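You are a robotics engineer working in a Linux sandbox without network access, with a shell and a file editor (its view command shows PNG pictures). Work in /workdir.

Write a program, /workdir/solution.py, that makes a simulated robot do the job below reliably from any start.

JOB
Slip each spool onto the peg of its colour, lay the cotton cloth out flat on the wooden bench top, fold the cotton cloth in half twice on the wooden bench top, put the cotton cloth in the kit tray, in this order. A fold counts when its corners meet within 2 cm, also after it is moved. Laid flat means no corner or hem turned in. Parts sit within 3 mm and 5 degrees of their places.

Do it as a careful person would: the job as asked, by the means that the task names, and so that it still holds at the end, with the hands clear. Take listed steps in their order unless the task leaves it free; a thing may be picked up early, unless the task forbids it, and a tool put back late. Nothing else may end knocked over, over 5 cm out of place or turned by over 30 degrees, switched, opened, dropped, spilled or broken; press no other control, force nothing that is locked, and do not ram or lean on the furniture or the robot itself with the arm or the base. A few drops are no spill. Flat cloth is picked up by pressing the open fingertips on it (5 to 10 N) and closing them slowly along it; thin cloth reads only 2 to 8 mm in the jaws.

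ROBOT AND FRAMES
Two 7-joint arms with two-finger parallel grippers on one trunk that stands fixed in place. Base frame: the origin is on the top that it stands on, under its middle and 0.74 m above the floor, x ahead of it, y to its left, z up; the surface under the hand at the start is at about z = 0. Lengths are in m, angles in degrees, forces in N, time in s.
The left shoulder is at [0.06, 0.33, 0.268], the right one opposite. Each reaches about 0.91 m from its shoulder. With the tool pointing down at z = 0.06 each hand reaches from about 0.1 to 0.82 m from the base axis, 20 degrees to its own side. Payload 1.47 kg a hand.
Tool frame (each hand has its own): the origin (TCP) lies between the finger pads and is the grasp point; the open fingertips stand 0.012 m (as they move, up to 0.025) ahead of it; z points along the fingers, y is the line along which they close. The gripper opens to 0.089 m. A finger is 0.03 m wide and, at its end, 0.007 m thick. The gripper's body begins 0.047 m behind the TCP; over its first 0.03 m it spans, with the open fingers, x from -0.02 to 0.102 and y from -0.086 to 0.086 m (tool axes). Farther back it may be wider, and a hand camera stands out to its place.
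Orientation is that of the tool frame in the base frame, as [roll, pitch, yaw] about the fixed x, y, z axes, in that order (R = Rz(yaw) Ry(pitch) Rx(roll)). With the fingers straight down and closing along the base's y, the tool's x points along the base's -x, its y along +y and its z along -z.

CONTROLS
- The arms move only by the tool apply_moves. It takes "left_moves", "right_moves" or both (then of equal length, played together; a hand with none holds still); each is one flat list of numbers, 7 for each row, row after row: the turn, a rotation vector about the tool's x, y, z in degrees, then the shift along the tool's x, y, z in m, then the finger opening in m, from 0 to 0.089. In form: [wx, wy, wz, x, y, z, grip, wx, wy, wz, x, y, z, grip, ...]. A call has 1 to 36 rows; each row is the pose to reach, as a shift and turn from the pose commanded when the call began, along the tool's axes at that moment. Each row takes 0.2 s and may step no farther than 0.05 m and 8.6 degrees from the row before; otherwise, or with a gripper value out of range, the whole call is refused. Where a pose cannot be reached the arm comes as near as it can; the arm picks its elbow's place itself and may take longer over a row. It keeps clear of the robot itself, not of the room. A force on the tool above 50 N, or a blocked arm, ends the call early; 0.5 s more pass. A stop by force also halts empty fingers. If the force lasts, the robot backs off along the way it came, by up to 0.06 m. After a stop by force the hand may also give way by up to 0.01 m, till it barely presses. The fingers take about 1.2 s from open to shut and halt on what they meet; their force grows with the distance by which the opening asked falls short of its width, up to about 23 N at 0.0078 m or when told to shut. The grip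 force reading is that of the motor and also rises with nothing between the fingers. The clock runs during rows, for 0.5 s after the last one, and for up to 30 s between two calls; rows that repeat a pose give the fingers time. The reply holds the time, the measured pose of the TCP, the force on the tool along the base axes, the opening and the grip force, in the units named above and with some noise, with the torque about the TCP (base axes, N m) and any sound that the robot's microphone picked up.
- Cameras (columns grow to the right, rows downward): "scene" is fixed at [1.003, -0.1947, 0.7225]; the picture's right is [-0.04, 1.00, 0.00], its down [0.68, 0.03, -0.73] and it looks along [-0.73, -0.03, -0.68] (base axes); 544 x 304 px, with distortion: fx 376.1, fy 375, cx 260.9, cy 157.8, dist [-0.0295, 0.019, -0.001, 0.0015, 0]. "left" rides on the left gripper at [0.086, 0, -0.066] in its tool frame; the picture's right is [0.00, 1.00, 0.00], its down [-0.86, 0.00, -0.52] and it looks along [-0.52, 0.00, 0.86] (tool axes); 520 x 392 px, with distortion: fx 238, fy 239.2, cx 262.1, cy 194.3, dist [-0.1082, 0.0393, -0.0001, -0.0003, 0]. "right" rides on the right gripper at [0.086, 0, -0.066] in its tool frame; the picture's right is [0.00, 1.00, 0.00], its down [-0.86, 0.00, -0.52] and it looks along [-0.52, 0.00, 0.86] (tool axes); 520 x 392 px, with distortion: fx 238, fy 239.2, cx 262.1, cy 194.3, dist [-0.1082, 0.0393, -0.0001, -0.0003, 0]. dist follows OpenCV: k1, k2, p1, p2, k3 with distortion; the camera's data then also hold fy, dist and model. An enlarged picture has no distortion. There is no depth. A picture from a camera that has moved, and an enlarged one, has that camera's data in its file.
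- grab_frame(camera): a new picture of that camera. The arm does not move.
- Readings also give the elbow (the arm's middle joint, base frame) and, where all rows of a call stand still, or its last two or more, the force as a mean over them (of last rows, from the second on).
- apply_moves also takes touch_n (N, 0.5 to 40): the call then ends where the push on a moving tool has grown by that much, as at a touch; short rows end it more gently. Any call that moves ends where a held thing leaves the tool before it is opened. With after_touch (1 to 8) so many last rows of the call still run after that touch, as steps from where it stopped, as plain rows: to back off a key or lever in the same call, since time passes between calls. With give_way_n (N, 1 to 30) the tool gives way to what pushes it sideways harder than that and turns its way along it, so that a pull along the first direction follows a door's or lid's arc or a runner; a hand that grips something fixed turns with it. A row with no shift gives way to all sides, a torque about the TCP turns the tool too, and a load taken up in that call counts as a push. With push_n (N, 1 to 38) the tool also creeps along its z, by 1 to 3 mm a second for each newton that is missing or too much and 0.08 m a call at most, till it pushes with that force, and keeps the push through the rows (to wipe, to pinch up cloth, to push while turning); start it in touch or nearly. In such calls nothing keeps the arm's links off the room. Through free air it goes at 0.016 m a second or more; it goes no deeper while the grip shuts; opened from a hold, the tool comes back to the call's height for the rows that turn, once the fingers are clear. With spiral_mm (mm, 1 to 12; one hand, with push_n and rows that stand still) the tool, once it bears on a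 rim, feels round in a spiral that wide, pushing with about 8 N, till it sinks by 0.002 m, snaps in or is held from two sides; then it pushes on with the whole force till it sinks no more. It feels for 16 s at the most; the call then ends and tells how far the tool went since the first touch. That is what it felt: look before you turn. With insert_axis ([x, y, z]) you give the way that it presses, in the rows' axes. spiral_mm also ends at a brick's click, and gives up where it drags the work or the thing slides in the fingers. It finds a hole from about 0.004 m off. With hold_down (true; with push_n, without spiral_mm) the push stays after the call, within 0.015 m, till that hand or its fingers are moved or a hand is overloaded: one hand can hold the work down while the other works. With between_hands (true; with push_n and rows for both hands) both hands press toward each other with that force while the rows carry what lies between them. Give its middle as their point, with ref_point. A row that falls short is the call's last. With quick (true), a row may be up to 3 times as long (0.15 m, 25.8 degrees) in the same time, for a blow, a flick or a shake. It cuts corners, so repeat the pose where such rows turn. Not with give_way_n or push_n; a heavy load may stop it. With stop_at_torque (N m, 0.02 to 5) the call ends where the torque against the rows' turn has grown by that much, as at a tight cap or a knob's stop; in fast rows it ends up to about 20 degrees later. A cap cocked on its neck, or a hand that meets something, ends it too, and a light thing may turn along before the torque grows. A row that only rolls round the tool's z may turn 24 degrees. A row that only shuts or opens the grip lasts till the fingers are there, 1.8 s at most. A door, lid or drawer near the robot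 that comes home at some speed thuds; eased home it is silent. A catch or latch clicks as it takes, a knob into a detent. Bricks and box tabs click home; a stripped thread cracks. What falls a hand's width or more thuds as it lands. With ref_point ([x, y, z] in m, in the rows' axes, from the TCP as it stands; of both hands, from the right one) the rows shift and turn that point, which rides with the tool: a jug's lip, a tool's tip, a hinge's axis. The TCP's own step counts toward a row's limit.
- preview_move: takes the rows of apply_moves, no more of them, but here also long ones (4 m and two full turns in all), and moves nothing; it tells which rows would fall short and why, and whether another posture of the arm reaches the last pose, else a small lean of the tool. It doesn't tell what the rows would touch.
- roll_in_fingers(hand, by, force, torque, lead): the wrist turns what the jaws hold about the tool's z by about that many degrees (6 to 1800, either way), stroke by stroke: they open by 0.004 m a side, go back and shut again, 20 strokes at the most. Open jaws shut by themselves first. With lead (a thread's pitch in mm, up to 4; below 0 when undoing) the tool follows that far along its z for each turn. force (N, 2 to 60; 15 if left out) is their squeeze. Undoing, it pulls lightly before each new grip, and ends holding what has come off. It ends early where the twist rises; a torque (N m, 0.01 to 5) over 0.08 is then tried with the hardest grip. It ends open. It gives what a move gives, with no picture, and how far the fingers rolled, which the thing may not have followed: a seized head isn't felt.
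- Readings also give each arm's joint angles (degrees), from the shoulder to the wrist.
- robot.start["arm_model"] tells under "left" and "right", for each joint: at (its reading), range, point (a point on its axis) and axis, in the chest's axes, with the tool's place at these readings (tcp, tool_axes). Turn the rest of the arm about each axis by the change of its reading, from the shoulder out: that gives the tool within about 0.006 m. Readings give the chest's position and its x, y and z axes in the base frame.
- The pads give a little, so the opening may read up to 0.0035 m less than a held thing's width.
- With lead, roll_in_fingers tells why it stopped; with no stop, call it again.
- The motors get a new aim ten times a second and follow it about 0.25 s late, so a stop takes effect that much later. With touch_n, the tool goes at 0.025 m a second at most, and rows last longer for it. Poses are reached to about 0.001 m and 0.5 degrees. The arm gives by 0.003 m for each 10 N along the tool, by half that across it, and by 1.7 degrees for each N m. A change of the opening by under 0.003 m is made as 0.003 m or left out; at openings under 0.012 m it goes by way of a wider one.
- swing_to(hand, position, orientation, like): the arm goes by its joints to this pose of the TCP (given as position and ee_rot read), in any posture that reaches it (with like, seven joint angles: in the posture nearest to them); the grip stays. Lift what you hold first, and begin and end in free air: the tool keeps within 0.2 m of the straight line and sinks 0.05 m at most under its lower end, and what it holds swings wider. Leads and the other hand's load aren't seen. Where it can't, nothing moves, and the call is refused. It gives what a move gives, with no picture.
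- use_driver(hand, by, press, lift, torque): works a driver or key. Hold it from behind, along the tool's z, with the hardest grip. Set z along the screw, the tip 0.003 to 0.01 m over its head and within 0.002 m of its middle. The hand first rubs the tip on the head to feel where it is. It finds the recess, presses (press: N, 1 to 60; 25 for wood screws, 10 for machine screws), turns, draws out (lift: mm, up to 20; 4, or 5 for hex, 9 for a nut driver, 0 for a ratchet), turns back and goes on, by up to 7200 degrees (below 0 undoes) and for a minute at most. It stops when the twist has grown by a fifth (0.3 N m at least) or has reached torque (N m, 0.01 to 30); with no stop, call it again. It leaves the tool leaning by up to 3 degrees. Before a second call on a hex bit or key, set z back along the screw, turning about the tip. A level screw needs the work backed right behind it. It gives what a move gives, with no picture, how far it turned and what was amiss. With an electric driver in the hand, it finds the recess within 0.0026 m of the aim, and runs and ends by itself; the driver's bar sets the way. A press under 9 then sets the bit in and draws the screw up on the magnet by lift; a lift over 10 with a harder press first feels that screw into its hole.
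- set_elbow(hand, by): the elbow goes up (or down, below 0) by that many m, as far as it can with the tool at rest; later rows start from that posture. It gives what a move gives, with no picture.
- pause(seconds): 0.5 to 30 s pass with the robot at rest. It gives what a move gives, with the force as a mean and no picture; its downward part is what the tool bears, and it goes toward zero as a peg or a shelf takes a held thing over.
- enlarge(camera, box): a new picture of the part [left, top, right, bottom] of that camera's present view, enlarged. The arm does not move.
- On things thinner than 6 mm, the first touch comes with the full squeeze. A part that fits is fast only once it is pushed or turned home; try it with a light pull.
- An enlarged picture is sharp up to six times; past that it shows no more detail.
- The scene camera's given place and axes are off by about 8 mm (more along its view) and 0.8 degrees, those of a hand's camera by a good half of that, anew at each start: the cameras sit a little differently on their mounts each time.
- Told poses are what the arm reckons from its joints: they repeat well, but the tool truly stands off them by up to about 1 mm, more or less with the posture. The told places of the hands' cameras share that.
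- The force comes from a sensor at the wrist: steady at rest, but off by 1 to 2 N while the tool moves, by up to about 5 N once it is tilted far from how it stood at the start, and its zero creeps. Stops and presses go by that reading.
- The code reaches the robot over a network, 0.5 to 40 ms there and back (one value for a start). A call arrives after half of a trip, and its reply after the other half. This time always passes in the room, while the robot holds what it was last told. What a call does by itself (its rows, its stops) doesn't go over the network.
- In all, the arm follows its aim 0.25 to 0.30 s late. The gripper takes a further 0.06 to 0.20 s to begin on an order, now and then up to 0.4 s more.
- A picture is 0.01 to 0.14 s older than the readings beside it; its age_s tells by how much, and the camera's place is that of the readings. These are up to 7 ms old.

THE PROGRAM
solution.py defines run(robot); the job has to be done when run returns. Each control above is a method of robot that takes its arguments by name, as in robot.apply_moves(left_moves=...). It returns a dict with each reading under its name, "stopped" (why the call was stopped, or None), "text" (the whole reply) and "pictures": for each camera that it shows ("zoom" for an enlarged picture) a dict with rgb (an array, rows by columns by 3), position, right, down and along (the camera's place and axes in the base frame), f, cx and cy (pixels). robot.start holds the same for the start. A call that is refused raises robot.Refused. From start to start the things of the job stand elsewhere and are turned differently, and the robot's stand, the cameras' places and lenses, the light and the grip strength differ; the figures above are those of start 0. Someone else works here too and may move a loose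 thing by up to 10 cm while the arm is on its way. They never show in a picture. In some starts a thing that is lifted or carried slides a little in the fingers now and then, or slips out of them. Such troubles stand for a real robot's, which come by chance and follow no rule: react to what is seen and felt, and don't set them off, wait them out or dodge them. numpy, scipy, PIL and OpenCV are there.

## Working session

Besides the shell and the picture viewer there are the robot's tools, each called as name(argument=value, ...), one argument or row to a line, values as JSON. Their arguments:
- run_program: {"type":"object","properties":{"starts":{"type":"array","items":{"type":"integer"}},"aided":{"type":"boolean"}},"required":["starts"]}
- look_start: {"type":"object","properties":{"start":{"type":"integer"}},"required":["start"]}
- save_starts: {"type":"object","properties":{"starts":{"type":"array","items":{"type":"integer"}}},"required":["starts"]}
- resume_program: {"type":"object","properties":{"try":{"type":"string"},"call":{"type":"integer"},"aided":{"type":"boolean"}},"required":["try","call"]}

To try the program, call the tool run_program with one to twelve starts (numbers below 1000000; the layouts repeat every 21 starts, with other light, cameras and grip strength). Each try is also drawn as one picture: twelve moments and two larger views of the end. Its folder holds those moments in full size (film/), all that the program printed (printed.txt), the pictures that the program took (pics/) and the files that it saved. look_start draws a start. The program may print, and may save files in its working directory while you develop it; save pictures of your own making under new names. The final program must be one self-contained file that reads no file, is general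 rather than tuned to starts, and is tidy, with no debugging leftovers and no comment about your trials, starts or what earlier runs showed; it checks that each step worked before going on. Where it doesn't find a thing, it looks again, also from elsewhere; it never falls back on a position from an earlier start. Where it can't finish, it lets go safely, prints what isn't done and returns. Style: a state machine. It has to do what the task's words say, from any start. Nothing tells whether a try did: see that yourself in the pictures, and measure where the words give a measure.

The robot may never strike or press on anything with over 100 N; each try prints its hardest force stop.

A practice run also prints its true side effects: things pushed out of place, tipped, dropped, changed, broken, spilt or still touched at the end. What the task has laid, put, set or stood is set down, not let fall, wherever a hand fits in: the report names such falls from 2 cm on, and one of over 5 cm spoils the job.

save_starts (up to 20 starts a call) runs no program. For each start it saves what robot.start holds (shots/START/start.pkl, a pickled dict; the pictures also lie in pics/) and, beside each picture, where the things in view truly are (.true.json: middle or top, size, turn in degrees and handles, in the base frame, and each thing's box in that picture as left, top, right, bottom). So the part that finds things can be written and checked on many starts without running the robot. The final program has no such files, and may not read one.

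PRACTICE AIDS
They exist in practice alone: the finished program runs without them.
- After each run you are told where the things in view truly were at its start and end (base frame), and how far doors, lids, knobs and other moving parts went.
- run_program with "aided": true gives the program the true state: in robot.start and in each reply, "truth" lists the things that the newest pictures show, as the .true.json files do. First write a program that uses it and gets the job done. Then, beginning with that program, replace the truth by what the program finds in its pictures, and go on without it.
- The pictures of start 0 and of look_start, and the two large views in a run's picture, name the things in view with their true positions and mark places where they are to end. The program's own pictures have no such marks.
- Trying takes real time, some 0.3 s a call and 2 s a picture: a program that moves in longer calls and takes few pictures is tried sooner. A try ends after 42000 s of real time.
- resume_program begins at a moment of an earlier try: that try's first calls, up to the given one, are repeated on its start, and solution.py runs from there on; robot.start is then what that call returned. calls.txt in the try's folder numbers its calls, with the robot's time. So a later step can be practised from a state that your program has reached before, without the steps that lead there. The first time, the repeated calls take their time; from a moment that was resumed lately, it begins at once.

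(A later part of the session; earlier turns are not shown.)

```bash
cd /workdir; cat src/a_arms.py src/b_sight.py
```

```text
"""Spools onto their pegs; cloth laid flat, folded twice and put in the kit tray."""
import collections
import contextlib
import copy
import itertools

import cv2
import numpy as np
from scipy import ndimage, optimize, spatial
from scipy.spatial.transform import Rotation

HANDS = ('left', 'right')
SIDE = {'left': 1, 'right': -1}
OTHER = {'left': 'right', 'right': 'left'}
OPEN = 0.089
DOWN = np.diag([-1.0, 1.0, -1.0])


# ---------------------------------------------------------------- small geometry

def unit(v):
    v = np.asarray(v, float)
    return v / max(np.linalg.norm(v), 1e-12)


def perp(v):
    return np.array([-v[1], v[0]])


def bearing(v):
    return float(np.degrees(np.arctan2(v[1], v[0])))


def towards(angle):
    return np.array([np.cos(np.radians(angle)), np.sin(np.radians(angle))])


def wrap(angle):
    return (angle + 180.0) % 360.0 - 180.0


def dist(a, b):
    return float(np.linalg.norm(np.asarray(a) - np.asarray(b)))


def turn_between(a, b):
    return float(np.degrees(np.arccos(np.clip((np.trace(a.T @ b) - 1) / 2, -1, 1))))


def tool_axes(yaw, lean_x=0.0, lean_y=0.0):
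    """Fingers down, the hand camera looking towards `yaw`; then the fingers lean towards x and y."""
    lean, turn = Rotation.from_rotvec([[lean_y, -lean_x, 0], [0, 0, yaw]], degrees=True).as_matrix()
    return lean @ turn @ DOWN


def finger_reach(grip):
    """How far the fingertips stand ahead of the TCP at this opening."""
    return 0.0245 - 0.0125 * np.clip((grip - 0.035) / 0.054, 0, 1) ** 1.6


def fingertips(pose):
    """From the TCP to the middle between the fingertips, at the height of their lowest edge."""
    rot = tool_axes(*pose[3:6])
    return finger_reach(pose[6]) * rot[:, 2] - [0, 0, 0.012 * abs(rot[2, 0]) + (pose[6] / 2 + 0.006) * abs(rot[2, 1])]


def at_height(way, z, **more):
    return dict(way, tip=[*way['tip'][:2], z], **more)


class Trouble(Exception):
    """A step did not go as planned; the state machine looks again and decides anew."""


# ---------------------------------------------------------------- the arms

class Arm:
    """Kinematics of one arm, and its shape as a set of balls."""
    LINKS = [.065, .065, .07, .055, .055, .055, .065, .06, .05, .05, .05, .055, .05, .06, .056, .056]
    BODY = np.array([[0, 0, -.19, .048], [0, .04, -.165, .028], [0, .018, -.135, .04], [0, -.018, -.135, .04], [0, .022, -.09, .034],
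                     [0, -.022, -.09, .034], [-.028, 0, -.11, .034], [.093, 0, -.073, .025], [.06, 0, -.1, .022]])
    FINGERS = np.array([[i * x, j * y, z, r] for i in (1, -1) for j in (1, -1)
                        for x, y, z, r in ((.009, .003, -.006, .009), (.008, .008, -.02, .012), (.004, .014, -.038, .016), (.001, .02, -.06, .022))])
    RADII = np.r_[LINKS, BODY[:, 3], FINGERS[:, 3]]
    HAND, PALM = slice(16, None), slice(16, 25)
    LENGTH = 0.247
    WRIST_BEND = -8, 124

    def __init__(self, hand, model, chest):
        self.hand = hand
        self.at = np.array(model['at'])
        self.low, self.high = np.array(model['range']).T
        self.axis = np.array([unit(a) for a in model['axis']])
        self.point = np.array(model['point']) + chest
        self.tcp = np.array(model['tcp']) + chest
        self.tool = Rotation.from_matrix(np.array(model['tool_axes']).T).as_matrix()
        self.base = self.point[0, :2]

    def forward(self, q):
        turns = Rotation.from_rotvec(self.axis * (q - self.at)[:, None], degrees=True).as_matrix()
        rot, shift, points, axes = np.eye(3), np.zeros(3), [], []
        for turn, axis, point in zip(turns, self.axis, self.point):
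            points.append(rot @ point + shift)
            axes.append(rot @ axis)
            shift = shift + rot @ (point - turn @ point)
            rot = rot @ turn
        return np.array(points), np.array(axes), rot @ self.tcp + shift, rot @ self.tool

    def inverse(self, q, position, rot, steps=12, free=1.0):
        """The joints that reach the pose with the least motion from q, or None. `free` is zero for joints that are to stay."""
        q = np.array(q, float)
        for _ in range(steps):
            points, axes, here, now = self.forward(q)
            error = np.r_[position - here, 0.3 * Rotation.from_matrix(rot @ now.T).as_rotvec()]
            if np.linalg.norm(error) < 5e-4:
                return q
            jac = np.vstack([np.cross(axes, position - points).T, 0.3 * axes.T]) * free
            step = np.degrees(jac.T @ np.linalg.solve(jac @ jac.T + 1e-5 * np.eye(6), error))
            q += step * min(1.0, 20 / np.abs(step).max())
        return None

    def excess(self, q, margin=True):
        """How far each joint is outside its range; with a margin, outside the range in which it moves easily."""
        low, high = self.low + 4 * margin, self.high - 4 * margin
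        if margin:
            low[5], high[5] = self.WRIST_BEND
        return np.maximum(low - q, q - high)

    def balls(self, q, grip):
        points, axes, tcp, rot = self.forward(q)
        shoulder, upper, elbow, wrist = points[0], points[2], points[3], points[4]
        bend = wrist + axes[4] * ((elbow - wrist) @ axes[4])
        top = tcp + rot[:, 2] * ((wrist - tcp) @ rot[:, 2])
        links = [shoulder * [1, 1, 0.2], shoulder * [1, 1, 0.6], shoulder,
                 0.67 * shoulder + 0.33 * upper, 0.33 * shoulder + 0.67 * upper, upper, elbow, bend,
                 0.75 * bend + 0.25 * wrist, 0.5 * (bend + wrist), 0.25 * bend + 0.75 * wrist, wrist, top,
                 elbow + 0.09 * SIDE[self.hand] * axes[3], shoulder + 0.042 * axes[1], shoulder - 0.042 * axes[1]]
        fingers = self.FINGERS[:, :3] + np.sign(self.FINGERS[:, :3]) * [0, grip / 2, 0] + [0, 0, finger_reach(grip)]
        hand = np.vstack([self.BODY[:, :3] * [1, SIDE[self.hand], 1], fingers])
        return np.vstack([links, tcp + hand @ rot.T])

    def azimuth(self, position):
        return bearing(position[:2] - self.base)

    def ease(self, pose, recline):
        """Leans the tool so that the arm is not stretched out, nor its upper part reclined by more than this."""
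        pose = pose.copy()
        for _ in range(30):
            along = tool_axes(*pose[3:6])[:, 2]
            top = pose[:3] - self.LENGTH * along - self.point[0]
            out = unit(top[:2])
            wrist = np.array([np.linalg.norm(top[:2]), top[2]]) - 0.076 * unit([-along[2], along[:2] @ out])
            span = np.linalg.norm(wrist)
            opening = np.arccos(np.clip((span ** 2 - 0.0347) / (0.5954 * span), -1, 1))
            back = np.degrees(np.arctan2(wrist[1], wrist[0]) + opening) - 79.8
            if span > 0.632:
                pose[4:6] += 2 * out
            elif back > recline or span < 0.146:
                pose[4:6] -= 2 * out
            else:
                break
        return pose


class Rig:
    """Moves the two arms through waypoints, after playing each path through on the arm model.

    A pose is [x, y, z, yaw, lean_x, lean_y, opening]. A waypoint is a dict of what changes:
    p (place), tip (place of the fingertips), z, by (shift), yaw, lean, grip; rows and step slow it down; ease lets the tool lean.
    """
    REAR_LIMIT = -0.175
    RACK_FRONT = 0.08
    ELBOW_SWAY = 0.14
    SWING_HEIGHT = 0.16
    POLE = np.array([[0.0, 0.0, z, r] for z, r in [(.04, .06), (.1, .06)] + [(z, .03) for z in np.arange(.15, .9, .04)]])

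    def __init__(self, robot):
        self.robot = robot
        self.now = robot.start
        chest = np.array(self.now['chest position'])
        self.arm = {h: Arm(h, self.now['arm_model'][h], chest) for h in HANDS}
        self.grip = {h: min(self.width(h), OPEN) for h in HANDS}
        self.front, self.right_edge = 0.75, -0.47
        self.things = self.POLE
        self.barred = []

    def call(self, control, **arguments):
        try:
            reply = getattr(self.robot, control)(**arguments)
        except self.robot.Refused as refusal:
            raise Trouble(f'{control} was refused: {refusal}')
        if 'left_position' in reply:
            self.now = reply
        return reply

    def position(self, hand):
        return np.array(self.now[hand + '_position'], float)

    def axes(self, hand):
        return Rotation.from_euler('xyz', self.now[hand + '_ee_rot'], degrees=True).as_matrix()

    def joints(self, hand):
        return np.array(self.now[hand + '_joint angles'], float)

    def width(self, hand):
        return self.now[hand + '_width']

    def empty(self, hand):
        """Whether the fingers are shut on nothing."""
        return self.grip[hand] < 0.004 and self.width(hand) < 0.001

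    def pose(self, hand):
        rot = self.axes(hand)
        lean = unit(rot[:2, 2]) * np.degrees(np.arccos(np.clip(-rot[2, 2], -1, 1)))
        upright = DOWN @ tool_axes(0, *lean).T @ rot @ DOWN
        return np.array([*self.position(hand), bearing(upright[:, 0]), *lean, self.grip[hand]])

    def state(self):
        return {h: (self.pose(h), self.joints(h)) for h in HANDS}

    def _next_pose(self, hand, pose, way, recline):
        arm, goal = self.arm[hand], pose.copy()
        aim = np.add(way.get('p', way.get('tip', goal[:3])), way.get('by', 0.0))
        aim[2] = way.get('z', aim[2])
        goal[4:6] = way.get('lean', goal[4:6])
        goal[6] = way.get('grip', goal[6])
        goal[3] += wrap(way.get('yaw', goal[3]) - goal[3])
        for _ in range(2 if way.get('ease') else 0):
            goal[:3] = aim - ('tip' in way) * fingertips(goal)
            goal = arm.ease(goal, recline)
        goal[:3] = aim - ('tip' in way) * fingertips(goal)
        return goal

    def pose_at(self, hand, way, recline=29):
        """The pose at a waypoint, whatever the pose before it."""
        return self._next_pose(hand, np.r_[self.pose(hand)[:4], 0, 0, self.grip[hand]], way, recline)

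    def gap(self, balls):
        """How far the arms are from each other, from the bench and what stands on it, from the wall and rack behind, and from swaying out."""
        radii = Arm.RADII
        apart = spatial.distance.cdist(balls['left'], balls['right']) - radii[:, None] - radii - 0.012
        apart[Arm.HAND, Arm.HAND] += 0.012
        gaps = [apart.min()]
        beside = np.maximum(balls['right'][:, :2] - [self.RACK_FRONT, self.right_edge - 0.015], 0)
        gaps.append((np.linalg.norm(beside, axis=1) - radii).min())
        for own in balls.values():
            gaps.append((own[:, 0] - radii).min() - self.REAR_LIMIT)
            gaps.append((np.linalg.norm(np.maximum(own[Arm.PALM, ::2] - [self.front, 0], 0), axis=1) - radii[Arm.PALM]).min())
            gaps.append(self.ELBOW_SWAY - abs((own[5, :2] - own[2, :2]) @ perp(unit(own[11, :2] - own[2, :2]))))
            gaps.append((spatial.distance.cdist(own, self.things[:, :3]) - radii[:, None] - self.things[:, 3]).min())
            gaps.append((np.linalg.norm(own[Arm.HAND, None] - own[:3], axis=2) - radii[Arm.HAND, None] - radii[:3]).min() + 0.015)
        return min(gaps)

    @contextlib.contextmanager
    def minding(self, balls):
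        """For a while, paths keep clear of these balls too."""
        before, self.things = self.things, np.vstack([self.things, balls])
        try:
            yield
        finally:
            self.things = before

    def plan(self, ways, state=None, margin=True):
        """Rows for the hands and the state after them, or None if the path cannot be followed safely.

        Paths are chosen with a margin, so that small errors in the state do not bar them later.
        """
        ways = {h: [w] if isinstance(w, dict) else w for h, w in ways.items()}
        eased = any(way.get('ease') for own in ways.values() for way in own)
        for recline in (29, 21, 12) if eased else (29,):
            planned = self._play(ways, dict(state or self.state()), recline, margin)
            if planned:
                return planned
        return None

    def _play(self, ways, state, recline, margin, step=0.047, turn=7.7):
        balls = {h: self.arm[h].balls(state[h][1], state[h][0][6]) for h in HANDS}
        least = min(0.0, self.gap(balls) - 0.004) - (0 if margin else 0.008)
        slack = {h: np.maximum(self.arm[h].excess(state[h][1], margin) + 2, 0) for h in ways}
        rows = {h: [] for h in ways}
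        for index in range(max(map(len, ways.values()))):
            legs, count = {}, 1
            for hand, own in ways.items():
                way = own[index] if index < len(own) else {}
                pose = state[hand][0]
                change = self._next_pose(hand, pose, way, recline) - pose
                swept = 10 * turn_between(*(tool_axes(*(pose + t * change)[3:6]) for t in (0.45, 0.55)))
                count = max(count, way.get('rows', 1), int(np.ceil(swept / turn)),
                            int(np.ceil(np.linalg.norm(change[:3]) / way.get('step', step))))
                legs[hand] = pose, change
            for k in range(1, count + 1):
                for hand, (pose, change) in legs.items():
                    row = pose + change * k / count
                    rows[hand].append(row)
                    if k % 2 == 0 or k == count:
                        q = self.arm[hand].inverse(state[hand][1], row[:3], tool_axes(*row[3:6]))
                        if q is None or np.any(self.arm[hand].excess(q, margin) > slack[hand]):
                            return None
                        state[hand] = row, q
                        balls[hand] = self.arm[hand].balls(q, row[6])
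                if (k % 2 == 0 or k == count) and self.gap(balls) < least:
                    return None
        return rows, state

    def can(self, *stages, state=None):
        """The state after these stages of waypoints, or None."""
        state = state or self.state()
        for ways in stages:
            planned = self.plan(ways, state)
            if planned is None:
                return None
            state = planned[1]
        return state

    def move(self, ways, **options):
        """Follows the waypoints, going on if a thing reported lost is still held. Returns why the motion was stopped, or None."""
        planned = self.plan(ways) or self.plan(ways, margin=False)
        if planned is None:
            raise Trouble('no safe path')
        rows, alarms = {hand: np.array(own) for hand, own in planned[0].items()}, 0
        while any(map(len, rows.values())):
            stopped, done = self._send({hand: own[:36] for hand, own in rows.items()}, options), 36
            if stopped:
                alarms += 1
                if 'left the tool' not in stopped or alarms > 3 or any(map(self.empty, rows)):
                    return stopped
                done = sum(np.linalg.norm(own[:36, :3] - self.position(hand), axis=1) for hand, own in rows.items()).argmin()
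            rows = {hand: own[done:] for hand, own in rows.items()}
        return None

    def _send(self, rows, options):
        moves = {}
        for hand, own in rows.items():
            rot, here, flat = self.axes(hand), self.position(hand), []
< truncated lines 335-397 >
...."""
        orientation = Rotation.from_matrix(tool_axes(*pose[3:6])).as_euler('xyz', degrees=True)
        try:
            reply = self.call('swing_to', hand=hand, position=pose[:3].tolist(), orientation=orientation.tolist(), like=q.tolist())
        except Trouble:
            self.barred.append((hand, q))
            return False
        if reply['stopped']:
            raise Trouble(reply['stopped'])
        return True

    def _lifts(self, hands, z):
        """Stages that take those of the hands up that are lower than z, and the state after them."""
        stages, state = [], self.state()
        for hand in hands:
            if state[hand][0][2] < z - 0.01:
                outward = 0.04 * towards(self.arm[hand].azimuth(state[hand][0]))
                for more in ({}, dict(lean=(0, 0)), dict(by=[*-outward, 0]), dict(by=[*outward, 0])):
                    stage = {hand: dict(z=z, ease=True, **more)}
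                    after = self.can(stage, state=state)
                    if after:
                        stages, state = stages + [stage], after
                        break
        return stages, state

    def rise(self, hands, z):
        """Lifts low hands. One that is stopped on its way up draws back towards its own side."""
        for stage in self._lifts(hands, z)[0]:
            stopped = self.move(stage)
            if stopped:
                self.move({hand: dict(by=[0, 0.07 * SIDE[hand], 0.01]) for hand in stage})
                raise Trouble(stopped)

    def reach(self, ways, *stages):
        """Takes empty hands through free air to these waypoints, elbows up, if the stages can follow. Returns whether it did."""
        goal = self.stance(ways)
        if not goal or not self.can(*stages, state=goal):
            return False
        final = {h: dict(p=goal[h][0][:3], yaw=goal[h][0][3], lean=goal[h][0][4:6], grip=goal[h][0][6]) for h in ways}
        after = self.can(final)
        if not (after and all(np.abs(after[h][1] - goal[h][1]).max() < 14 for h in ways) and self.can(*stages, state=after)):
            route = self._route(final, stages)
            if route is None:
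                return False
            self.rise(final, self.SWING_HEIGHT)
            if not all(self.swing(*swing) for swing in route):
                return self.reach(ways, *stages)
        final = {h: way for h, way in final.items() if dist(self.position(h), way['p']) > 0.003 or abs(self.grip[h] - way['grip']) > 0.002
                 or turn_between(self.axes(h), tool_axes(way['yaw'], *way['lean'])) > 2}
        if final:
            self.go(final)
        return True

    def _route(self, final, stages):
        """Swings that end near these waypoints, if need be by way of a roomy pose in front of the arm, or None."""
        state = self._lifts(final, self.SWING_HEIGHT)[1]
        roomy = {h: np.array([0.52, 0.33 * SIDE[h], 0.28, 180, 0, 0, self.grip[h]]) for h in final}
        for back in (0.0, 0.06, -0.06):
            near = self.stance({h: dict(way, by=[*(-back * towards(self.arm[h].azimuth(way['p']))), 0], z=max(way['p'][2], self.SWING_HEIGHT),
                                        ease=way['p'][2] < self.SWING_HEIGHT) for h, way in final.items()})
            if not near or not self.can(final, *stages, state=near):
                continue
            moving = [h for h in final if np.abs(state[h][1] - near[h][1]).max() > 3]
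            moving.sort(key=lambda h: -dist(near[h][0][:2], self.arm[OTHER[h]].base))
            for count, order in itertools.product(range(len(moving) + 1), itertools.permutations(moving)):
                for detour in itertools.permutations(moving, count):
                    route = [(h, roomy[h], self.posture(h, roomy[h])) for h in detour] + [(h, *near[h]) for h in order]
                    if self._swung(route, state):
                        return route
        return None


# ---------------------------------------------------------------- pictures

class View:
    """A picture with the place of its camera. Its colours are scaled so that the bench's wood is (1, 1, 1).

    `fix` is the mounting error of the camera: a shift and a rotation vector in the frame of the tool.
    """

    def __init__(self, picture, tool, wood, fix=np.zeros(6)):
        self.picture, self.tool, self.wood = picture, tool, wood
        self.rgb = ((picture['rgb'] + 4.0) / wood).astype(np.float32)
        turn = tool @ Rotation.from_rotvec(fix[3:]).as_matrix() @ tool.T
        self.position = np.array(picture['position']) + tool @ fix[:3]
        self.axes = turn @ np.array([picture['right'], picture['down'], picture['along']], float).T
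        self.matrix = np.array([[picture['f'], 0, picture['cx']], [0, picture.get('fy', picture['f']), picture['cy']], [0, 0, 1.0]])
        self.lens = np.array(picture.get('dist', np.zeros(5)), float)

    def placed(self, position, axes):
        other = copy.copy(self)
        other.position, other.axes = position, axes
        return other

    def refixed(self, fix):
        plain = np.array([self.picture[k] for k in ('right', 'down', 'along')], float).T
        return self.placed(self.picture['position'] + self.tool @ fix[:3],
                           self.tool @ Rotation.from_rotvec(fix[3:]).as_matrix() @ self.tool.T @ plain)

    def project(self, points):
        seen = (np.asarray(points, float) - self.position) @ self.axes
        flat = seen[..., :2] / np.maximum(seen[..., 2:], 1e-3)
        x, y = np.moveaxis(np.clip(flat, -2, 2), -1, 0)
        k1, k2, p1, p2, k3 = self.lens
        r2 = x * x + y * y
        gain = 1 + r2 * (k1 + r2 * (k2 + r2 * k3))
        bent = np.stack([x * gain + 2 * p1 * x * y + p2 * (r2 + 2 * x * x), y * gain + p1 * (r2 + 2 * y * y) + 2 * p2 * x * y], -1)
        return bent * self.matrix.diagonal()[:2] + self.matrix[:2, 2]

    def ground(self, pixels):
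        flat = cv2.undistortPoints(np.asarray(pixels, float).reshape(-1, 1, 2), self.matrix, self.lens)[:, 0]
        rays = np.c_[flat, np.ones(len(flat))] @ self.axes.T
        return self.position[:2] - rays[:, :2] * self.position[2] / np.minimum(rays[:, 2:], -1e-3)

    def middle(self):
        return self.ground([self.matrix[0, 2], 0.7 * self.matrix[1, 2]])[0]

    def sample(self, places, z):
        """The colours at these places (rows by columns by 2) and heights, and which of them are in the picture."""
        pixels = self.project(np.dstack([places, np.broadcast_to(z, places.shape[:2])])).astype(np.float32)
        inside = np.all((pixels > 2) & (pixels < np.array(self.rgb.shape[1::-1]) - 3), axis=-1)
        rgb = cv2.remap(self.rgb, pixels[..., 0], pixels[..., 1], cv2.INTER_CUBIC)
        return np.where(inside[..., None], np.maximum(rgb, 0.02), np.float32(1)), inside


class Chart:
    """A raster over the bench: columns run along `heading`, rows along the direction 90 degrees to its left."""

    def __init__(self, centre, half, step, heading=0.0):
        self.centre, self.step = np.array(centre[:2], float), step
        self.axes = np.array([towards(heading), towards(heading + 90)])
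        self.middle = np.round(np.broadcast_to(half, 2) / step)
        columns, rows = np.meshgrid(*(np.arange(2 * m + 1) for m in self.middle))
        self.points = self.place(np.stack([columns, rows], -1))

    def place(self, pixels):
        return self.centre + (np.asarray(pixels) - self.middle) * self.step @ self.axes

    def pixel(self, points):
        return (np.asarray(points) - self.centre) @ self.axes.T / self.step + self.middle

    def read(self, image, points):
        return ndimage.map_coordinates(image.astype(np.float32), np.moveaxis(self.pixel(points), -1, 0)[::-1], order=1)

    def ring_mean(self, image, inner, outer):
        span = np.arange(-int(outer / self.step), int(outer / self.step) + 1) * self.step
        radius = np.hypot(span, span[:, None])
        ring = (radius >= inner) & (radius <= outer)
        return cv2.filter2D(image.astype(np.float32), -1, ring / ring.sum())

    def peaks(self, score, least, apart):
        best = (score > least) & (score == ndimage.maximum_filter(score, 2 * int(apart / self.step) + 1))
        found = []
        for point in self.points[best][np.argsort(-score[best])]:
            if all(dist(point, other) > apart for other in found):
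                found.append(point)
        return found


def blur(image, sigma):
    return cv2.GaussianBlur(image.astype(np.float32), (0, 0), sigma)


def disc(radius):
    return cv2.getStructuringElement(cv2.MORPH_ELLIPSE, (2 * int(radius) + 1,) * 2)


def tint(rgb):
    return np.log(rgb[..., ::2] / rgb[..., 1:2])


def off_tint(rgb, wanted):
    return np.linalg.norm(tint(rgb) - wanted, axis=-1)


def is_wood(rgb):
    return (off_tint(rgb, (0, 0)) < 0.17) & (rgb[..., 1] > 0.4)


def wood_colour(rgb):
    """The colour of the wood in a raw picture, or None if there is too little of it."""
    red, green, blue = np.moveaxis(blur(rgb, 1.5), -1, 0)
    wood = (red > 1.12 * blue) & (red > 1.02 * green) & (red < 1.5 * green) & (blue > 0.5 * red) & (red > 70) & (red < 250)
    return np.median(rgb[wood], axis=0) + 4.0 if wood.mean() > 0.2 else None


def wood_grain(chart, view):
    """The fine pattern of the wood as seen on the bench's plane, and where there is wood."""
    rgb, inside = view.sample(chart.points, 0.0)
    wood = cv2.erode((inside & is_wood(blur(rgb, 1))).astype(np.uint8), disc(2)).astype(np.float32)
    light = np.log(rgb[..., 1:].mean(-1))
    grain = (blur(light, 0.8) - blur(light * wood, 4) / (blur(wood, 4) + 1e-6)) * wood
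    return np.clip(grain, -0.04, 0.04), wood > 0


def match_grain(chart, first, second, reach, size=14):
    """Patches of wood seen in both pictures: their places in each, and how firmly the grain pins them down."""
    (a, in_a), (b, in_b) = first, second
    both = cv2.blur((in_a & in_b).astype(np.float32), (2 * size + 1,) * 2)
    edge, found = size + reach, []
    for row, column in itertools.product(*(range(edge, length - edge, size) for length in a.shape)):
        if both[row, column] < 0.9:
            continue
        patch = a[row - size:row + size + 1, column - size:column + size + 1]
        score = cv2.matchTemplate(b[row - edge:row + edge + 1, column - edge:column + edge + 1], patch, cv2.TM_CCOEFF_NORMED)
        i, j = np.unravel_index(score.argmax(), score.shape)
        if score[i, j] < 0.55 or not (0 < i < 2 * reach and 0 < j < 2 * reach):
            continue
        s = score[i - 1:i + 2, j - 1:j + 2].astype(float)
        cross = (s[2, 2] + s[0, 0] - s[2, 0] - s[0, 2]) / 4
        peak = -np.array([[s[1, 0] + s[1, 2] - 2 * s[1, 1], cross], [cross, s[0, 1] + s[2, 1] - 2 * s[1, 1]]])
        if np.linalg.eigvalsh(peak)[0] > 0.005:
            shift = np.linalg.solve(peak, [(s[1, 2] - s[1, 0]) / 2, (s[2, 1] - s[0, 1]) / 2]) + [j - reach, i - reach]
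            found.append(([*chart.place([column, row]), 0], [*chart.place([column, row] + shift), 0],
                          np.linalg.cholesky(peak / (1.05 - s[1, 1])) / chart.step))
    return found


def calibrate(views, chart, bare):
    """The mounting error that makes the bare wood look the same in all views of a hand camera, or None."""
    fix = np.zeros(6)
    for reach in (12, 6, 3):
        now = [view.refixed(fix) for view in views]
        grains = [(grain, wood & bare) for grain, wood in (wood_grain(chart, view) for view in now)]
        pairs = []
        for i, j in itertools.combinations(range(len(views)), 2):
            found = match_grain(chart, grains[i], grains[j], reach)
            if found:
                here, there, firm = map(np.array, zip(*found))
                pairs.append((i, j, now[i].project(here), now[j].project(there), firm))
        if not pairs:
            return None

        def misfit(guess):
            seen = [view.refixed(guess) for view in views]
            apart = [np.einsum('ni,nij->nj', seen[i].ground(a) - seen[j].ground(b), firm).ravel() for i, j, a, b, firm in pairs]
            return np.concatenate(apart + [guess / 0.04])

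        for scale in (0.2 * reach, 0.05 * reach):
            fix = optimize.least_squares(misfit, fix, loss='cauchy', f_scale=scale, x_scale=0.01, ftol=1e-5).x
    agreeing = np.sum(np.abs(misfit(fix)).reshape(-1, 2).max(1) < 0.4)
    return fix if len(views) >= 3 and agreeing > 60 and np.abs(fix).max() < 0.04 else None


def bench_edges(views, chart):
    """The front and the right edge of the bench: beyond them, the wood of the floor shifts from view to view."""
    alike, power = 0.0, 0.0
    for (a, in_a), (b, in_b) in itertools.combinations([wood_grain(chart, view) for view in views], 2):
        alike, power = alike + a * b, power + (a * a + b * b) / 2 * (in_a & in_b)
    vote = np.where(power > 0, blur(alike, 2) / (blur(power, 2) + 1e-9) - 0.4, -0.02)
    front, right = vote.shape[1] - 1, 0
    for _ in range(2):
        front = np.cumsum(vote[right:].sum(0)).argmax()
        right = len(vote) - 1 - np.cumsum(vote[::-1, :front].sum(1)).argmax()
    return chart.place([front, right]) + [-0.011, 0.015]


class Eyes:
    """The two hand cameras and the fixed one."""
    WOOD = np.array([205.0, 171.0, 140.0])

    def __init__(self, rig):
        self.rig = rig
        self.fix = {hand: np.zeros(6) for hand in HANDS}
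        self.wood, self.mount = {}, {}

    def _view(self, hand, picture):
        wood = wood_colour(picture['rgb'])
        if wood is not None:
            self.wood[hand] = wood
        return View(picture, self.rig.axes(hand), self.wood.get(hand, self.WOOD), self.fix[hand])

    def scene(self):
        picture = self.rig.call('grab_frame', camera='scene')['pictures']['scene']
        wood = wood_colour(picture['rgb'])
        return View(picture, np.eye(3), self.WOOD if wood is None else wood)

    def wide(self, hand):
        view = self._view(hand, self.rig.call('grab_frame', camera=hand)['pictures'][hand])
        plain = view.refixed(np.zeros(6))
        self.mount[hand] = plain.placed(view.tool.T @ (plain.position - self.rig.position(hand)), view.tool.T @ plain.axes)
        return view

    def close(self, hand, centre, half, heights=(0.0,)):
        """An enlarged picture of what lies within `half` of this place."""
        mount, tool = self.mount[hand], self.rig.axes(hand)
        camera = mount.placed(self.rig.position(hand) + tool @ mount.position, tool @ mount.axes)
        pixels = camera.project([[*(centre[:2] + half * towards(a)), z] for a in range(0, 360, 30) for z in heights])
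        frame = np.array(mount.rgb.shape[1::-1])
        size = frame * np.clip((np.ptp(pixels, axis=0) / frame).max(), 0.17, 1.0)
        corner = np.clip((pixels.min(0) + pixels.max(0) - size) / 2, 0, frame - size)
        if size[0] > 0.85 * frame[0]:
            return self.wide(hand)
        box = [int(v) for v in (*corner, *(corner + size))]
        return self._view(hand, self.rig.call('enlarge', camera=hand, box=box)['pictures']['zoom'])
```

```bash
cd /workdir; sed -n 330,400p src/a_arms.py; cat src/d_outline.py src/e_bench.py
```

```text
    def _send(self, rows, options):
        moves = {}
        for hand, own in rows.items():
            rot, here, flat = self.axes(hand), self.position(hand), []
            for row in own:
                flat += [*Rotation.from_matrix(rot.T @ tool_axes(*row[3:6])).as_rotvec(degrees=True),
                         *(rot.T @ (row[:3] - here)), np.clip(row[6], 0, OPEN)]
            moves[hand + '_moves'] = [round(float(x), 5) for x in flat]
        stopped = self.call('apply_moves', **moves, **options)['stopped']
        for hand, own in rows.items():
            self.grip[hand] = min(self.width(hand), OPEN) if stopped and own[-1][6] > 0.01 else own[-1][6]
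        if not stopped and 'push_n' not in options and any(dist(self.position(hand), own[-1][:3]) > 0.015 for hand, own in rows.items()):
            return 'the arm fell short'
        return stopped

    def go(self, ways, **options):
        stopped = self.move(ways, **options)
        if stopped:
            raise Trouble(stopped)

    def open(self, hands, grip):
        self._send({hand: np.array([[*self.pose(hand)[:6], grip]] * 2) for hand in hands}, {})

    def posture(self, hand, pose):
        """Joints for the pose with the elbow up, or None."""
        arm = self.arm[hand]
        wrist = pose[:3] - Arm.LENGTH * tool_axes(*pose[3:6])[:, 2]
        azimuth = arm.azimuth(wrist)
        q = [-SIDE[hand] * azimuth, -15, 0, 125, 0, 65, 0]
        for share in np.linspace(1, 0, 1 + int(np.linalg.norm(pose[4:6]) / 25), endpoint=False)[::-1]:
            rot = tool_axes(azimuth + 180, *(share * pose[4:6]))
            q = arm.inverse(q, wrist + Arm.LENGTH * rot[:, 2], rot, steps=25, free=np.arange(7) != 2)
            if q is None:
                return None
        q[6] = wrap(q[6] + SIDE[hand] * (pose[3] - azimuth - 180))
        return q if np.all(arm.excess(q) < 0) else None

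    def gap_in(self, state):
        return self.gap({h: self.arm[h].balls(q, pose[6]) for h, (pose, q) in state.items()})

    def stance(self, ways, spare=0.0):
        """The state with the hands at these waypoints and the elbows up, or None if that is not safe."""
        for recline in (29, 21, 12) if any(way.get('ease') for way in ways.values()) else (29,):
            state = self.state()
            for hand, way in ways.items():
                pose = self.pose_at(hand, way, recline)
                state[hand] = pose, self.posture(hand, pose)
            if all(q is not None for _, q in state.values()) and self.gap_in(state) >= spare:
                return state
        return None

    def _swung(self, swings, state):
        """The state after these swings, given as (hand, pose, joints), or None if one of them is not safe."""
        state = dict(state)
        least = min(0.0, self.gap_in(state) - 0.004)
        for hand, pose, last in swings:
            if any(hand == other and np.abs(last - q).max() < 4 for other, q in self.barred):
                return None
            first = state[hand][1]
            for share in np.linspace(0.1, 1, 10):
                state[hand] = pose, first + share * (last - first)
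                if self.gap_in(state) < least:
                    return None
        return state

    def swing(self, hand, pose, q):
        """Returns whether the robot found a way there; where it did not, it is not asked again."""
        orientation = Rotation.from_matrix(tool_axes(*pose[3:6])).as_euler('xyz', degrees=True)
        try:
            reply = self.call('swing_to', hand=hand, position=pose[:3].tolist(), orientation=orientation.tolist(), like=q.tolist())


# ---------------------------------------------------------------- finding the cloth

BLUE = (-0.35, 0.62)
SIZE = 0.355

Corner = collections.namedtuple('Corner', 'place index inward onward clean')
Corner.__doc__ = """A point of the outline, with the directions of the outline before and after it, both leading away from it."""


def fit_line(points):
    """A point and a direction; strays count little."""
    line = cv2.fitLine((points * 1000).astype(np.float32), cv2.DIST_FAIR, 1.0, 0.01, 0.01).ravel().astype(float)
    return line[2:] / 1000, line[:2] * np.sign(line[:2] @ (points[-1] - points[0]) + 1e-12)


def crossing(first, second):
    (a, u), (b, v) = first, second
    return a + u * ((b - a) @ perp(v)) / (u @ perp(v))


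def opened(mask, radius):
    return cv2.morphologyEx(mask.astype(np.uint8), cv2.MORPH_OPEN, disc(radius)) > 0


def closed(mask, radius):
    return cv2.morphologyEx(mask.astype(np.uint8), cv2.MORPH_CLOSE, disc(radius)) > 0


def cloth_mask(chart, view):
    """Where blue cloth and its white stripes are, and where the picture shows nothing of the bench.

    Glaring wood looks white too, so what is overexposed or wider than a stripe counts as cloth only where other cloth lies around it.
    """
    rgb, inside = view.sample(chart.points, 0.003)
    rgb = blur(rgb, 0.6)
    red, blue = np.moveaxis(tint(rgb), -1, 0)
    dyed = opened((blue - red > 0.68) & (red < -0.15) & (blue > 0.35), 1)
    black = opened((rgb[..., 2] < 0.45) & ~dyed, 0.004 / chart.step)
    near = cv2.dilate(dyed.astype(np.uint8), disc(0.014 / chart.step)) > 0
    overexposed = rgb * view.wood > 246
    glare = overexposed[..., 0] | opened((blue - red > 0.2) & (rgb[..., 1] > 1.1), 0.008 / chart.step)
    mask = near & ~black & ((blue - red > 0.3) & (red < -0.08) & (blue > 0.1) | overexposed[..., 2])
    mask &= closed(opened(mask & ~glare, 1), 0.018 / chart.step)
    return rgb, opened(mask, 1).astype(np.uint8), ~inside | black


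class Cloth:
    """The cloth as seen from above: its outline (anticlockwise, a point each millimetre) and the run of its stripes."""

    def __init__(self, view, centre, half):
        self.view, self.chart = view, Chart(centre, half, max(0.001, half / 350))
        rgb, mask, hidden = cloth_mask(self.chart, view)
        contours = cv2.findContours(mask, cv2.RETR_EXTERNAL, cv2.CHAIN_APPROX_NONE)[0]
        contour = max(contours, key=cv2.contourArea, default=np.zeros((1, 1, 2), np.int32))
        self.area = cv2.contourArea(contour) * self.chart.step ** 2
        if self.area < 0.001:
            raise Trouble('the cloth is not in view')
        self.mask = cv2.drawContours(np.zeros_like(mask), [contour], -1, 1, -1)
        self.centre = self.chart.points[self.mask > 0].mean(0)
        line = ndimage.gaussian_filter1d(self.chart.place(contour[::-1, 0]), 1.2, axis=0, mode='wrap')
        run = np.r_[0, np.cumsum(np.linalg.norm(np.diff(line, axis=0), axis=1))]
        self.outline = np.array([np.interp(np.arange(0, run[-1], 0.001), run, axis) for axis in line.T]).T
        hidden = cv2.dilate(np.pad(hidden[1:-1, 1:-1], 1, constant_values=True).astype(np.uint8), disc(4))
        self.cut = self.chart.read(hidden, self.outline) > 0
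        self.white = blur(np.log(rgb[..., 0] / rgb[..., 2]), 0.8)
        down, right = np.gradient(self.white)
        core = cv2.erode(self.mask, disc(0.0055 / self.chart.step))
        self.flow = np.array([down ** 2 - right ** 2, -2 * down * right, down ** 2 + right ** 2]) * core

    def along(self, first, last):
        return self.outline[np.arange(first, last, np.sign(last - first)) % len(self.outline)]

    def inner(self, inset):
        """The points of the cloth that are this far within its outline."""
        return self.chart.points[cv2.erode(self.mask, disc(inset / self.chart.step)) > 0]

    def stripes(self, centre, radius):
        """The direction of the stripes near this place, and how well they agree on it (0 to 1)."""
        near = cv2.circle(np.zeros_like(self.mask), np.round(self.chart.pixel(centre)).astype(int), int(radius / self.chart.step), 1, -1)
        flow = self.flow[:, near > 0].sum(1)
        return towards(bearing(flow) / 2), np.hypot(*flow[:2]) / (flow[2] + 1e-9)

    def corners(self):
        """The points where the outline turns. A clean one is square, with straight edges and stripes along one of them."""
        before, after = (np.roll(self.outline, k, axis=0) - self.outline for k in (20, -20))
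        angle = np.degrees(np.arctan2(after[:, 0] * before[:, 1] - after[:, 1] * before[:, 0], np.sum(after * before, axis=1))) % 360
        found = []
        for i in np.flatnonzero((angle < 140) & (angle == ndimage.minimum_filter1d(angle, 31, mode='wrap'))):
            if self.cut[np.arange(i - 25, i + 25) % len(self.cut)].any():
                continue
            arms = [self.along(i + 5 * way, i + 42 * way) for way in (-1, 1)]
            lines = [fit_line(arm) for arm in arms]
            (_, inward), (_, onward) = lines
            crooked = max(np.std((arm - point) @ perp(way)) for arm, (point, way) in zip(arms, lines))
            run, even = self.stripes(self.outline[i] + 0.022 * (inward + onward), 0.02)
            askew = min(abs(run @ inward), abs(run @ onward))
            clean = even * np.exp(-(inward @ onward / 0.35) ** 2 - (crooked / 0.002) ** 2 - (askew / 0.35) ** 2)
            place = crossing(*lines) if clean > 0.4 else self.outline[i]
            found.append(Corner(place, i, inward, onward, float(clean)))
        return found

    def hems(self):
        """Pairs of corners that may end one hem, as (worth, first, second). Stripes meet a hem squarely or run along it."""
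        count = len(self.outline)
        tangent = np.roll(self.outline, -5, axis=0) - np.roll(self.outline, 5, axis=0)
        doubled = 2 * np.arctan2(tangent[:, 1], tangent[:, 0])
        flow = [self.chart.read(blur(part, 0.005 / self.chart.step), self.outline) for part in self.flow]
        square = -(flow[0] * np.cos(doubled) + flow[1] * np.sin(doubled)) / (flow[2] + 1e-9)
        found, whole = [], SIZE * 1000
        for a, b in itertools.permutations(self.corners(), 2):
            arc = np.arange(a.index, a.index + (b.index - a.index) % count) % count
            if dist(a.place, b.place) > 0.11:
                across = np.sum(square[arc]) / whole
                length = 0.6 * np.exp(-((len(arc) - whole) / 30) ** 2) - 0.6 * max(len(arc) - 380, 0) / 100
                found.append((a.clean + b.clean + max(1.3 * across, -across) + length, a, b))
        return found

    def frame(self):
        """The four straight edges nearest to the outline: their crossings (anticlockwise), and how far the outline falls short of each."""
        box = cv2.boxPoints(cv2.minAreaRect((self.outline * 1000).astype(np.float32))) / 1000
        nearest = sorted(np.linalg.norm(self.outline - corner, axis=1).argmin() for corner in box)
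        lines = []
        for first, last in zip(nearest, nearest[1:] + [nearest[0] + len(self.outline)]):
            if last - first < 40:
                return None
            lines.append(fit_line(self.along(first + 10, last - 10)))
        if any(abs(lines[k - 1][1] @ lines[k][1]) > 0.5 for k in range(4)):
            return None
        corners = np.array([crossing(lines[k - 1], lines[k]) for k in range(4)])
        return corners, np.array([np.linalg.norm(self.outline - corner, axis=1).min() for corner in corners])

    def flawed_hems(self):
        """The hems of a nearly flat cloth, as (worth, first, second): the more of their corners is missing, the more they are worth."""
        places, gaps = self.frame() or ([], [])
        corners = []
        for k, (place, gap) in enumerate(zip(places, gaps)):
            inward, onward = unit(places[k - 1] - place), unit(places[k - 3] - place)
            corners.append(Corner(place + 0.6 * gap * unit(inward + onward), k, inward, onward, 1.0))
        return [(60 * (gaps[k - 1] + gaps[k]), corners[k - 1], corners[k]) for k in range(len(corners))]

    def rectangle(self, short, long, fault, droop=0.0):
        """The corners (anticlockwise), if the outline keeps within `fault` of a rectangle whose sides lie in these ranges.

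        An end that droops may make the sides look shorter.
        """
        frame = self.frame()
        if frame is None or self.cut.any():
            return None
        corners, gaps = frame
        sides = np.roll(corners, 1, axis=0) - corners
        lengths = np.sort(np.linalg.norm(sides, axis=1))
        fits = short[0] - droop <= lengths[0] and lengths[1] <= short[1] and long[0] - droop <= lengths[2] and lengths[3] <= long[1]
        astray = np.min([np.abs((self.outline - corner) @ perp(unit(side))) for corner, side in zip(corners, sides)], axis=0)
        return corners if fits and max(gaps.max(), astray.max()) <= fault else None


def hanging_depth(view, left, right):
    """How far down the cloth hangs between these two fingertips."""
    places, step = np.linspace(left[:2], right[:2], 100), 0.003
    heights = np.arange(left[2], 0.0, -step)
    rgb = blur(view.sample(np.broadcast_to(places, (len(heights), *places.shape)), heights[:, None])[0], 1)
    red, green, blue = np.moveaxis(rgb * view.wood, -1, 0)
    dyed = (blue > 1.12 * red) & (blue > 1.06 * green) | (blue > 0.95 * red) & (rgb[..., 1] < 0.8)
    return step * np.median(closed(dyed, 7).sum(0))


# ---------------------------------------------------------------- the workplace

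class Workplace:
    """The bench, the tray and the cloth as last seen, and the ways to look at them."""
    SURVEY = [(0.45, 0.4, 0.28, -70, 0), (0.45, 0.28, 0.4, 0, 12), (0.48, 0.18, 0.28, 70, 0), (0.5, 0.16, 0.17, 40, 0)]

    def __init__(self, rig):
        self.rig, self.eyes = rig, Eyes(rig)
        self.tray = self.cloth_at = None

    def tour(self, poses, aside=0.0):
        """Pictures from both hands at each of these mirrored poses. Poses that cannot be reached are tried again after the others."""
        seen = {}
        for pose in poses * 2:
            x, y, z, turn, lean = pose
            ways = {h: dict(p=[x + aside, (y + aside) * SIDE[h], z], yaw=180 + turn * SIDE[h], lean=(lean, 0), grip=OPEN, ease=True) for h in HANDS}
            if pose not in seen and self.rig.reach(ways):
                seen[pose] = {hand: self.eyes.wide(hand) for hand in HANDS}
        return {hand: [views[hand] for views in seen.values()] for hand in HANDS}

    def survey(self, aside):
        """Finds the tray, the cloth and the edges of the bench, and how the hand cameras sit on their mounts."""
        views = self.tour(self.SURVEY, aside)
        self.tray = self._any_tray(views['left'] + views['right'])
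        for hand in HANDS:
            chart = Chart([0.42, 0.3 * SIDE[hand]], [0.3, 0.55], 0.002)
            fix = calibrate(views[hand], chart, self.tray.distance(chart.points) > 0.03)
            if fix is None:
                raise Trouble(f'the {hand} camera sees too little bare wood')
            self.eyes.fix[hand] = fix
            views[hand] = [view.refixed(fix) for view in views[hand]]
        self.rig.front, self.rig.right_edge = bench_edges(views['right'], Chart([0.5, -0.5], [0.25, 0.5], 0.002))
        self.cloth_at = self._any_cloth(views['right'] + views['left'])

    def _any_tray(self, views):
        """The tray from these views, or else from a better look at where they show its coloured discs."""
        def better():
            discs = [point for view in views for point, _ in find_discs(view, view.middle(), 0.35)]
            for turn in (0, 35, -35) if discs else ():
                yield self.look(np.median(discs, axis=0), 0.3, turn=turn)

        for view in itertools.chain(sorted(views, key=lambda view: -view.position[2])[:4], better()):
            tray = find_tray(view, view.middle(), 0.35, self.tray)
            if tray:
                return tray
        raise Trouble('the tray is not in view')

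    def _any_cloth(self, views):
        seen = []
        for view in views:
            with contextlib.suppress(Trouble):
                seen.append(Cloth(view, view.middle(), 0.5))
        if not seen:
            raise Trouble('the cloth is not in view')
        return max(seen, key=lambda cloth: cloth.area).centre

    def feel_front(self):
        """Finds the front edge of the bench exactly, by touching it lightly with shut fingers."""
        rig = self.rig
        above = dict(tip=[rig.front + 0.04, -0.3, 0.06], yaw=180, lean=(6, 0), grip=0.0)
        down = {'right': at_height(above, -0.015, step=0.006)}
        if not self.alone('right', above, down):
            raise Trouble('the front edge is out of reach')
        if rig.move(down, touch_n=4):
            rig.front += 0.035
            raise Trouble('the bench reaches further than expected')
        touched = rig.move({'right': dict(by=[-0.05, 0, 0], step=0.004)}, touch_n=3)
        x, _, z = rig.position('right')
        rig.go({'right': [dict(by=[0.02, 0, 0]), dict(z=0.1)]})
        expected, rig.front = rig.front, x - z * np.tan(np.radians(6)) - 0.0185
        if not touched or abs(rig.front - expected) > 0.012:
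            raise Trouble('the front edge is not where it was expected')

    def room(self, points):
        """How far these points are from the tray, the robot's feet and the right edge of the bench."""
        posts = [np.linalg.norm(points - post, axis=-1) - 0.075 for post in [arm.base for arm in self.rig.arm.values()] + [(0, 0)]]
        return np.min([points[..., 1] - self.rig.right_edge, self.tray.distance(points), *posts], axis=0)

    def lanes(self, depth, half, wanted=-0.06):
        """Values of y at which the bench is free for `half` to each side and for `depth` from its front edge, the best first."""
        lane = Chart([self.rig.front - depth / 2, 0], [depth / 2, half], 0.01).points
        rooms = {y: self.room(lane + [0, y]).min() for y in np.arange(-0.6, 0.1, 0.015)}
        free = [y for y, room in rooms.items() if room > 0.004]
        if not free:
            raise Trouble('there is no room for the cloth on the bench')
        return sorted(free, key=lambda y: abs(y - wanted) + 2 * max(0.035 - rooms[y], 0))

    def strain(self, hand, point, near, far):
        """How far this point is outside the ring in which the hand works easily."""
        radius = dist(point, self.rig.arm[hand].base)
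        return max(near - radius, 0) + max(radius - far, 0)

    def parked(self, hand, azimuth=5):
        heading = SIDE[hand] * azimuth
        return dict(p=[*(self.rig.arm[hand].base + 0.42 * towards(heading)), 0.27], yaw=heading + 180, grip=OPEN)

    def alone(self, hand, way, *stages):
        """Takes one hand to this waypoint and parks the other clear of it and of the stages after it. Returns whether it did."""
        return any(self.rig.reach({hand: way, OTHER[hand]: self.parked(OTHER[hand], azimuth)}, *stages) for azimuth in (5, 30, 55))

    def look(self, centre, half, heading=None, turn=0, hand=None, grip=OPEN):
        """A picture from above of what lies within `half` of this place, square to `heading` if that is given."""
        hands = [hand] if hand else HANDS if centre[1] > 0.05 else HANDS[::-1]
        height = np.clip(half / 0.46, 0.25, 0.53)
        for hand, shift in itertools.product(hands, (0, 0.04, -0.04, 0.08, -0.08, 0.12, -0.12, 0.16, -0.16, 0.2, -0.2, 0.25, -0.25)):
            yaw = self.rig.arm[hand].azimuth(centre) + 180 + turn
            if heading is not None:
                yaw += (heading - yaw + 45) % 90 - 45
            lean = (np.degrees(np.arctan2(shift, height)) - 17) * towards(yaw)
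            tcp = [*(centre - shift * towards(yaw)), height] - tool_axes(yaw, *lean) @ self.eyes.mount[hand].position
            if self.alone(hand, dict(p=tcp, yaw=yaw, lean=lean, grip=grip)):
                return self.eyes.close(hand, centre, half)
        raise Trouble('no place to look from')

    def see_tray(self, hand=None, grip=OPEN, wide=False):
        for half, turn in ((0.3 if wide else 0.2, 0), (0.3, 35), (0.3, -35)):
            view = self.look(self.tray.centre, half, turn=turn, hand=hand, grip=grip)
            tray = find_tray(view, self.tray.centre, half + 0.05, self.tray)
            if tray:
                self.tray = tray
                return view
        raise Trouble('the tray is not in view')

    def mind_tray(self):
        """Keeps the hands clear of the tray and its spools, wherever the parked left hand now sees them."""
        view = self.eyes.wide('left')
        self.tray = find_tray(view, self.tray.centre, 0.3, self.tray) or self.tray
        self.rig.things = np.vstack([Rig.POLE, self.tray.rim_balls(), self.tray.spool_balls()])

    def see_cloth(self, half=0.25, heading=None):
        """The cloth from above; where a part of it is out of sight, from elsewhere too."""
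        seen = []
        for turn in (0, 0, 40, -40):
            try:
                seen.append(Cloth(self.look(self.cloth_at, half, heading, turn), self.cloth_at, half + 0.1))
            except Trouble:
                self.cloth_at, heading = self._any_cloth(sum(self.tour(self.SURVEY[:3]).values(), [])), None
                continue
            self.cloth_at, half, heading = seen[-1].centre, min(half + 0.06, 0.3), None
            if not seen[-1].cut.any():
                return seen[-1]
        if not seen:
            raise Trouble('the cloth is not in view')
        return max(seen, key=lambda cloth: cloth.area)
```

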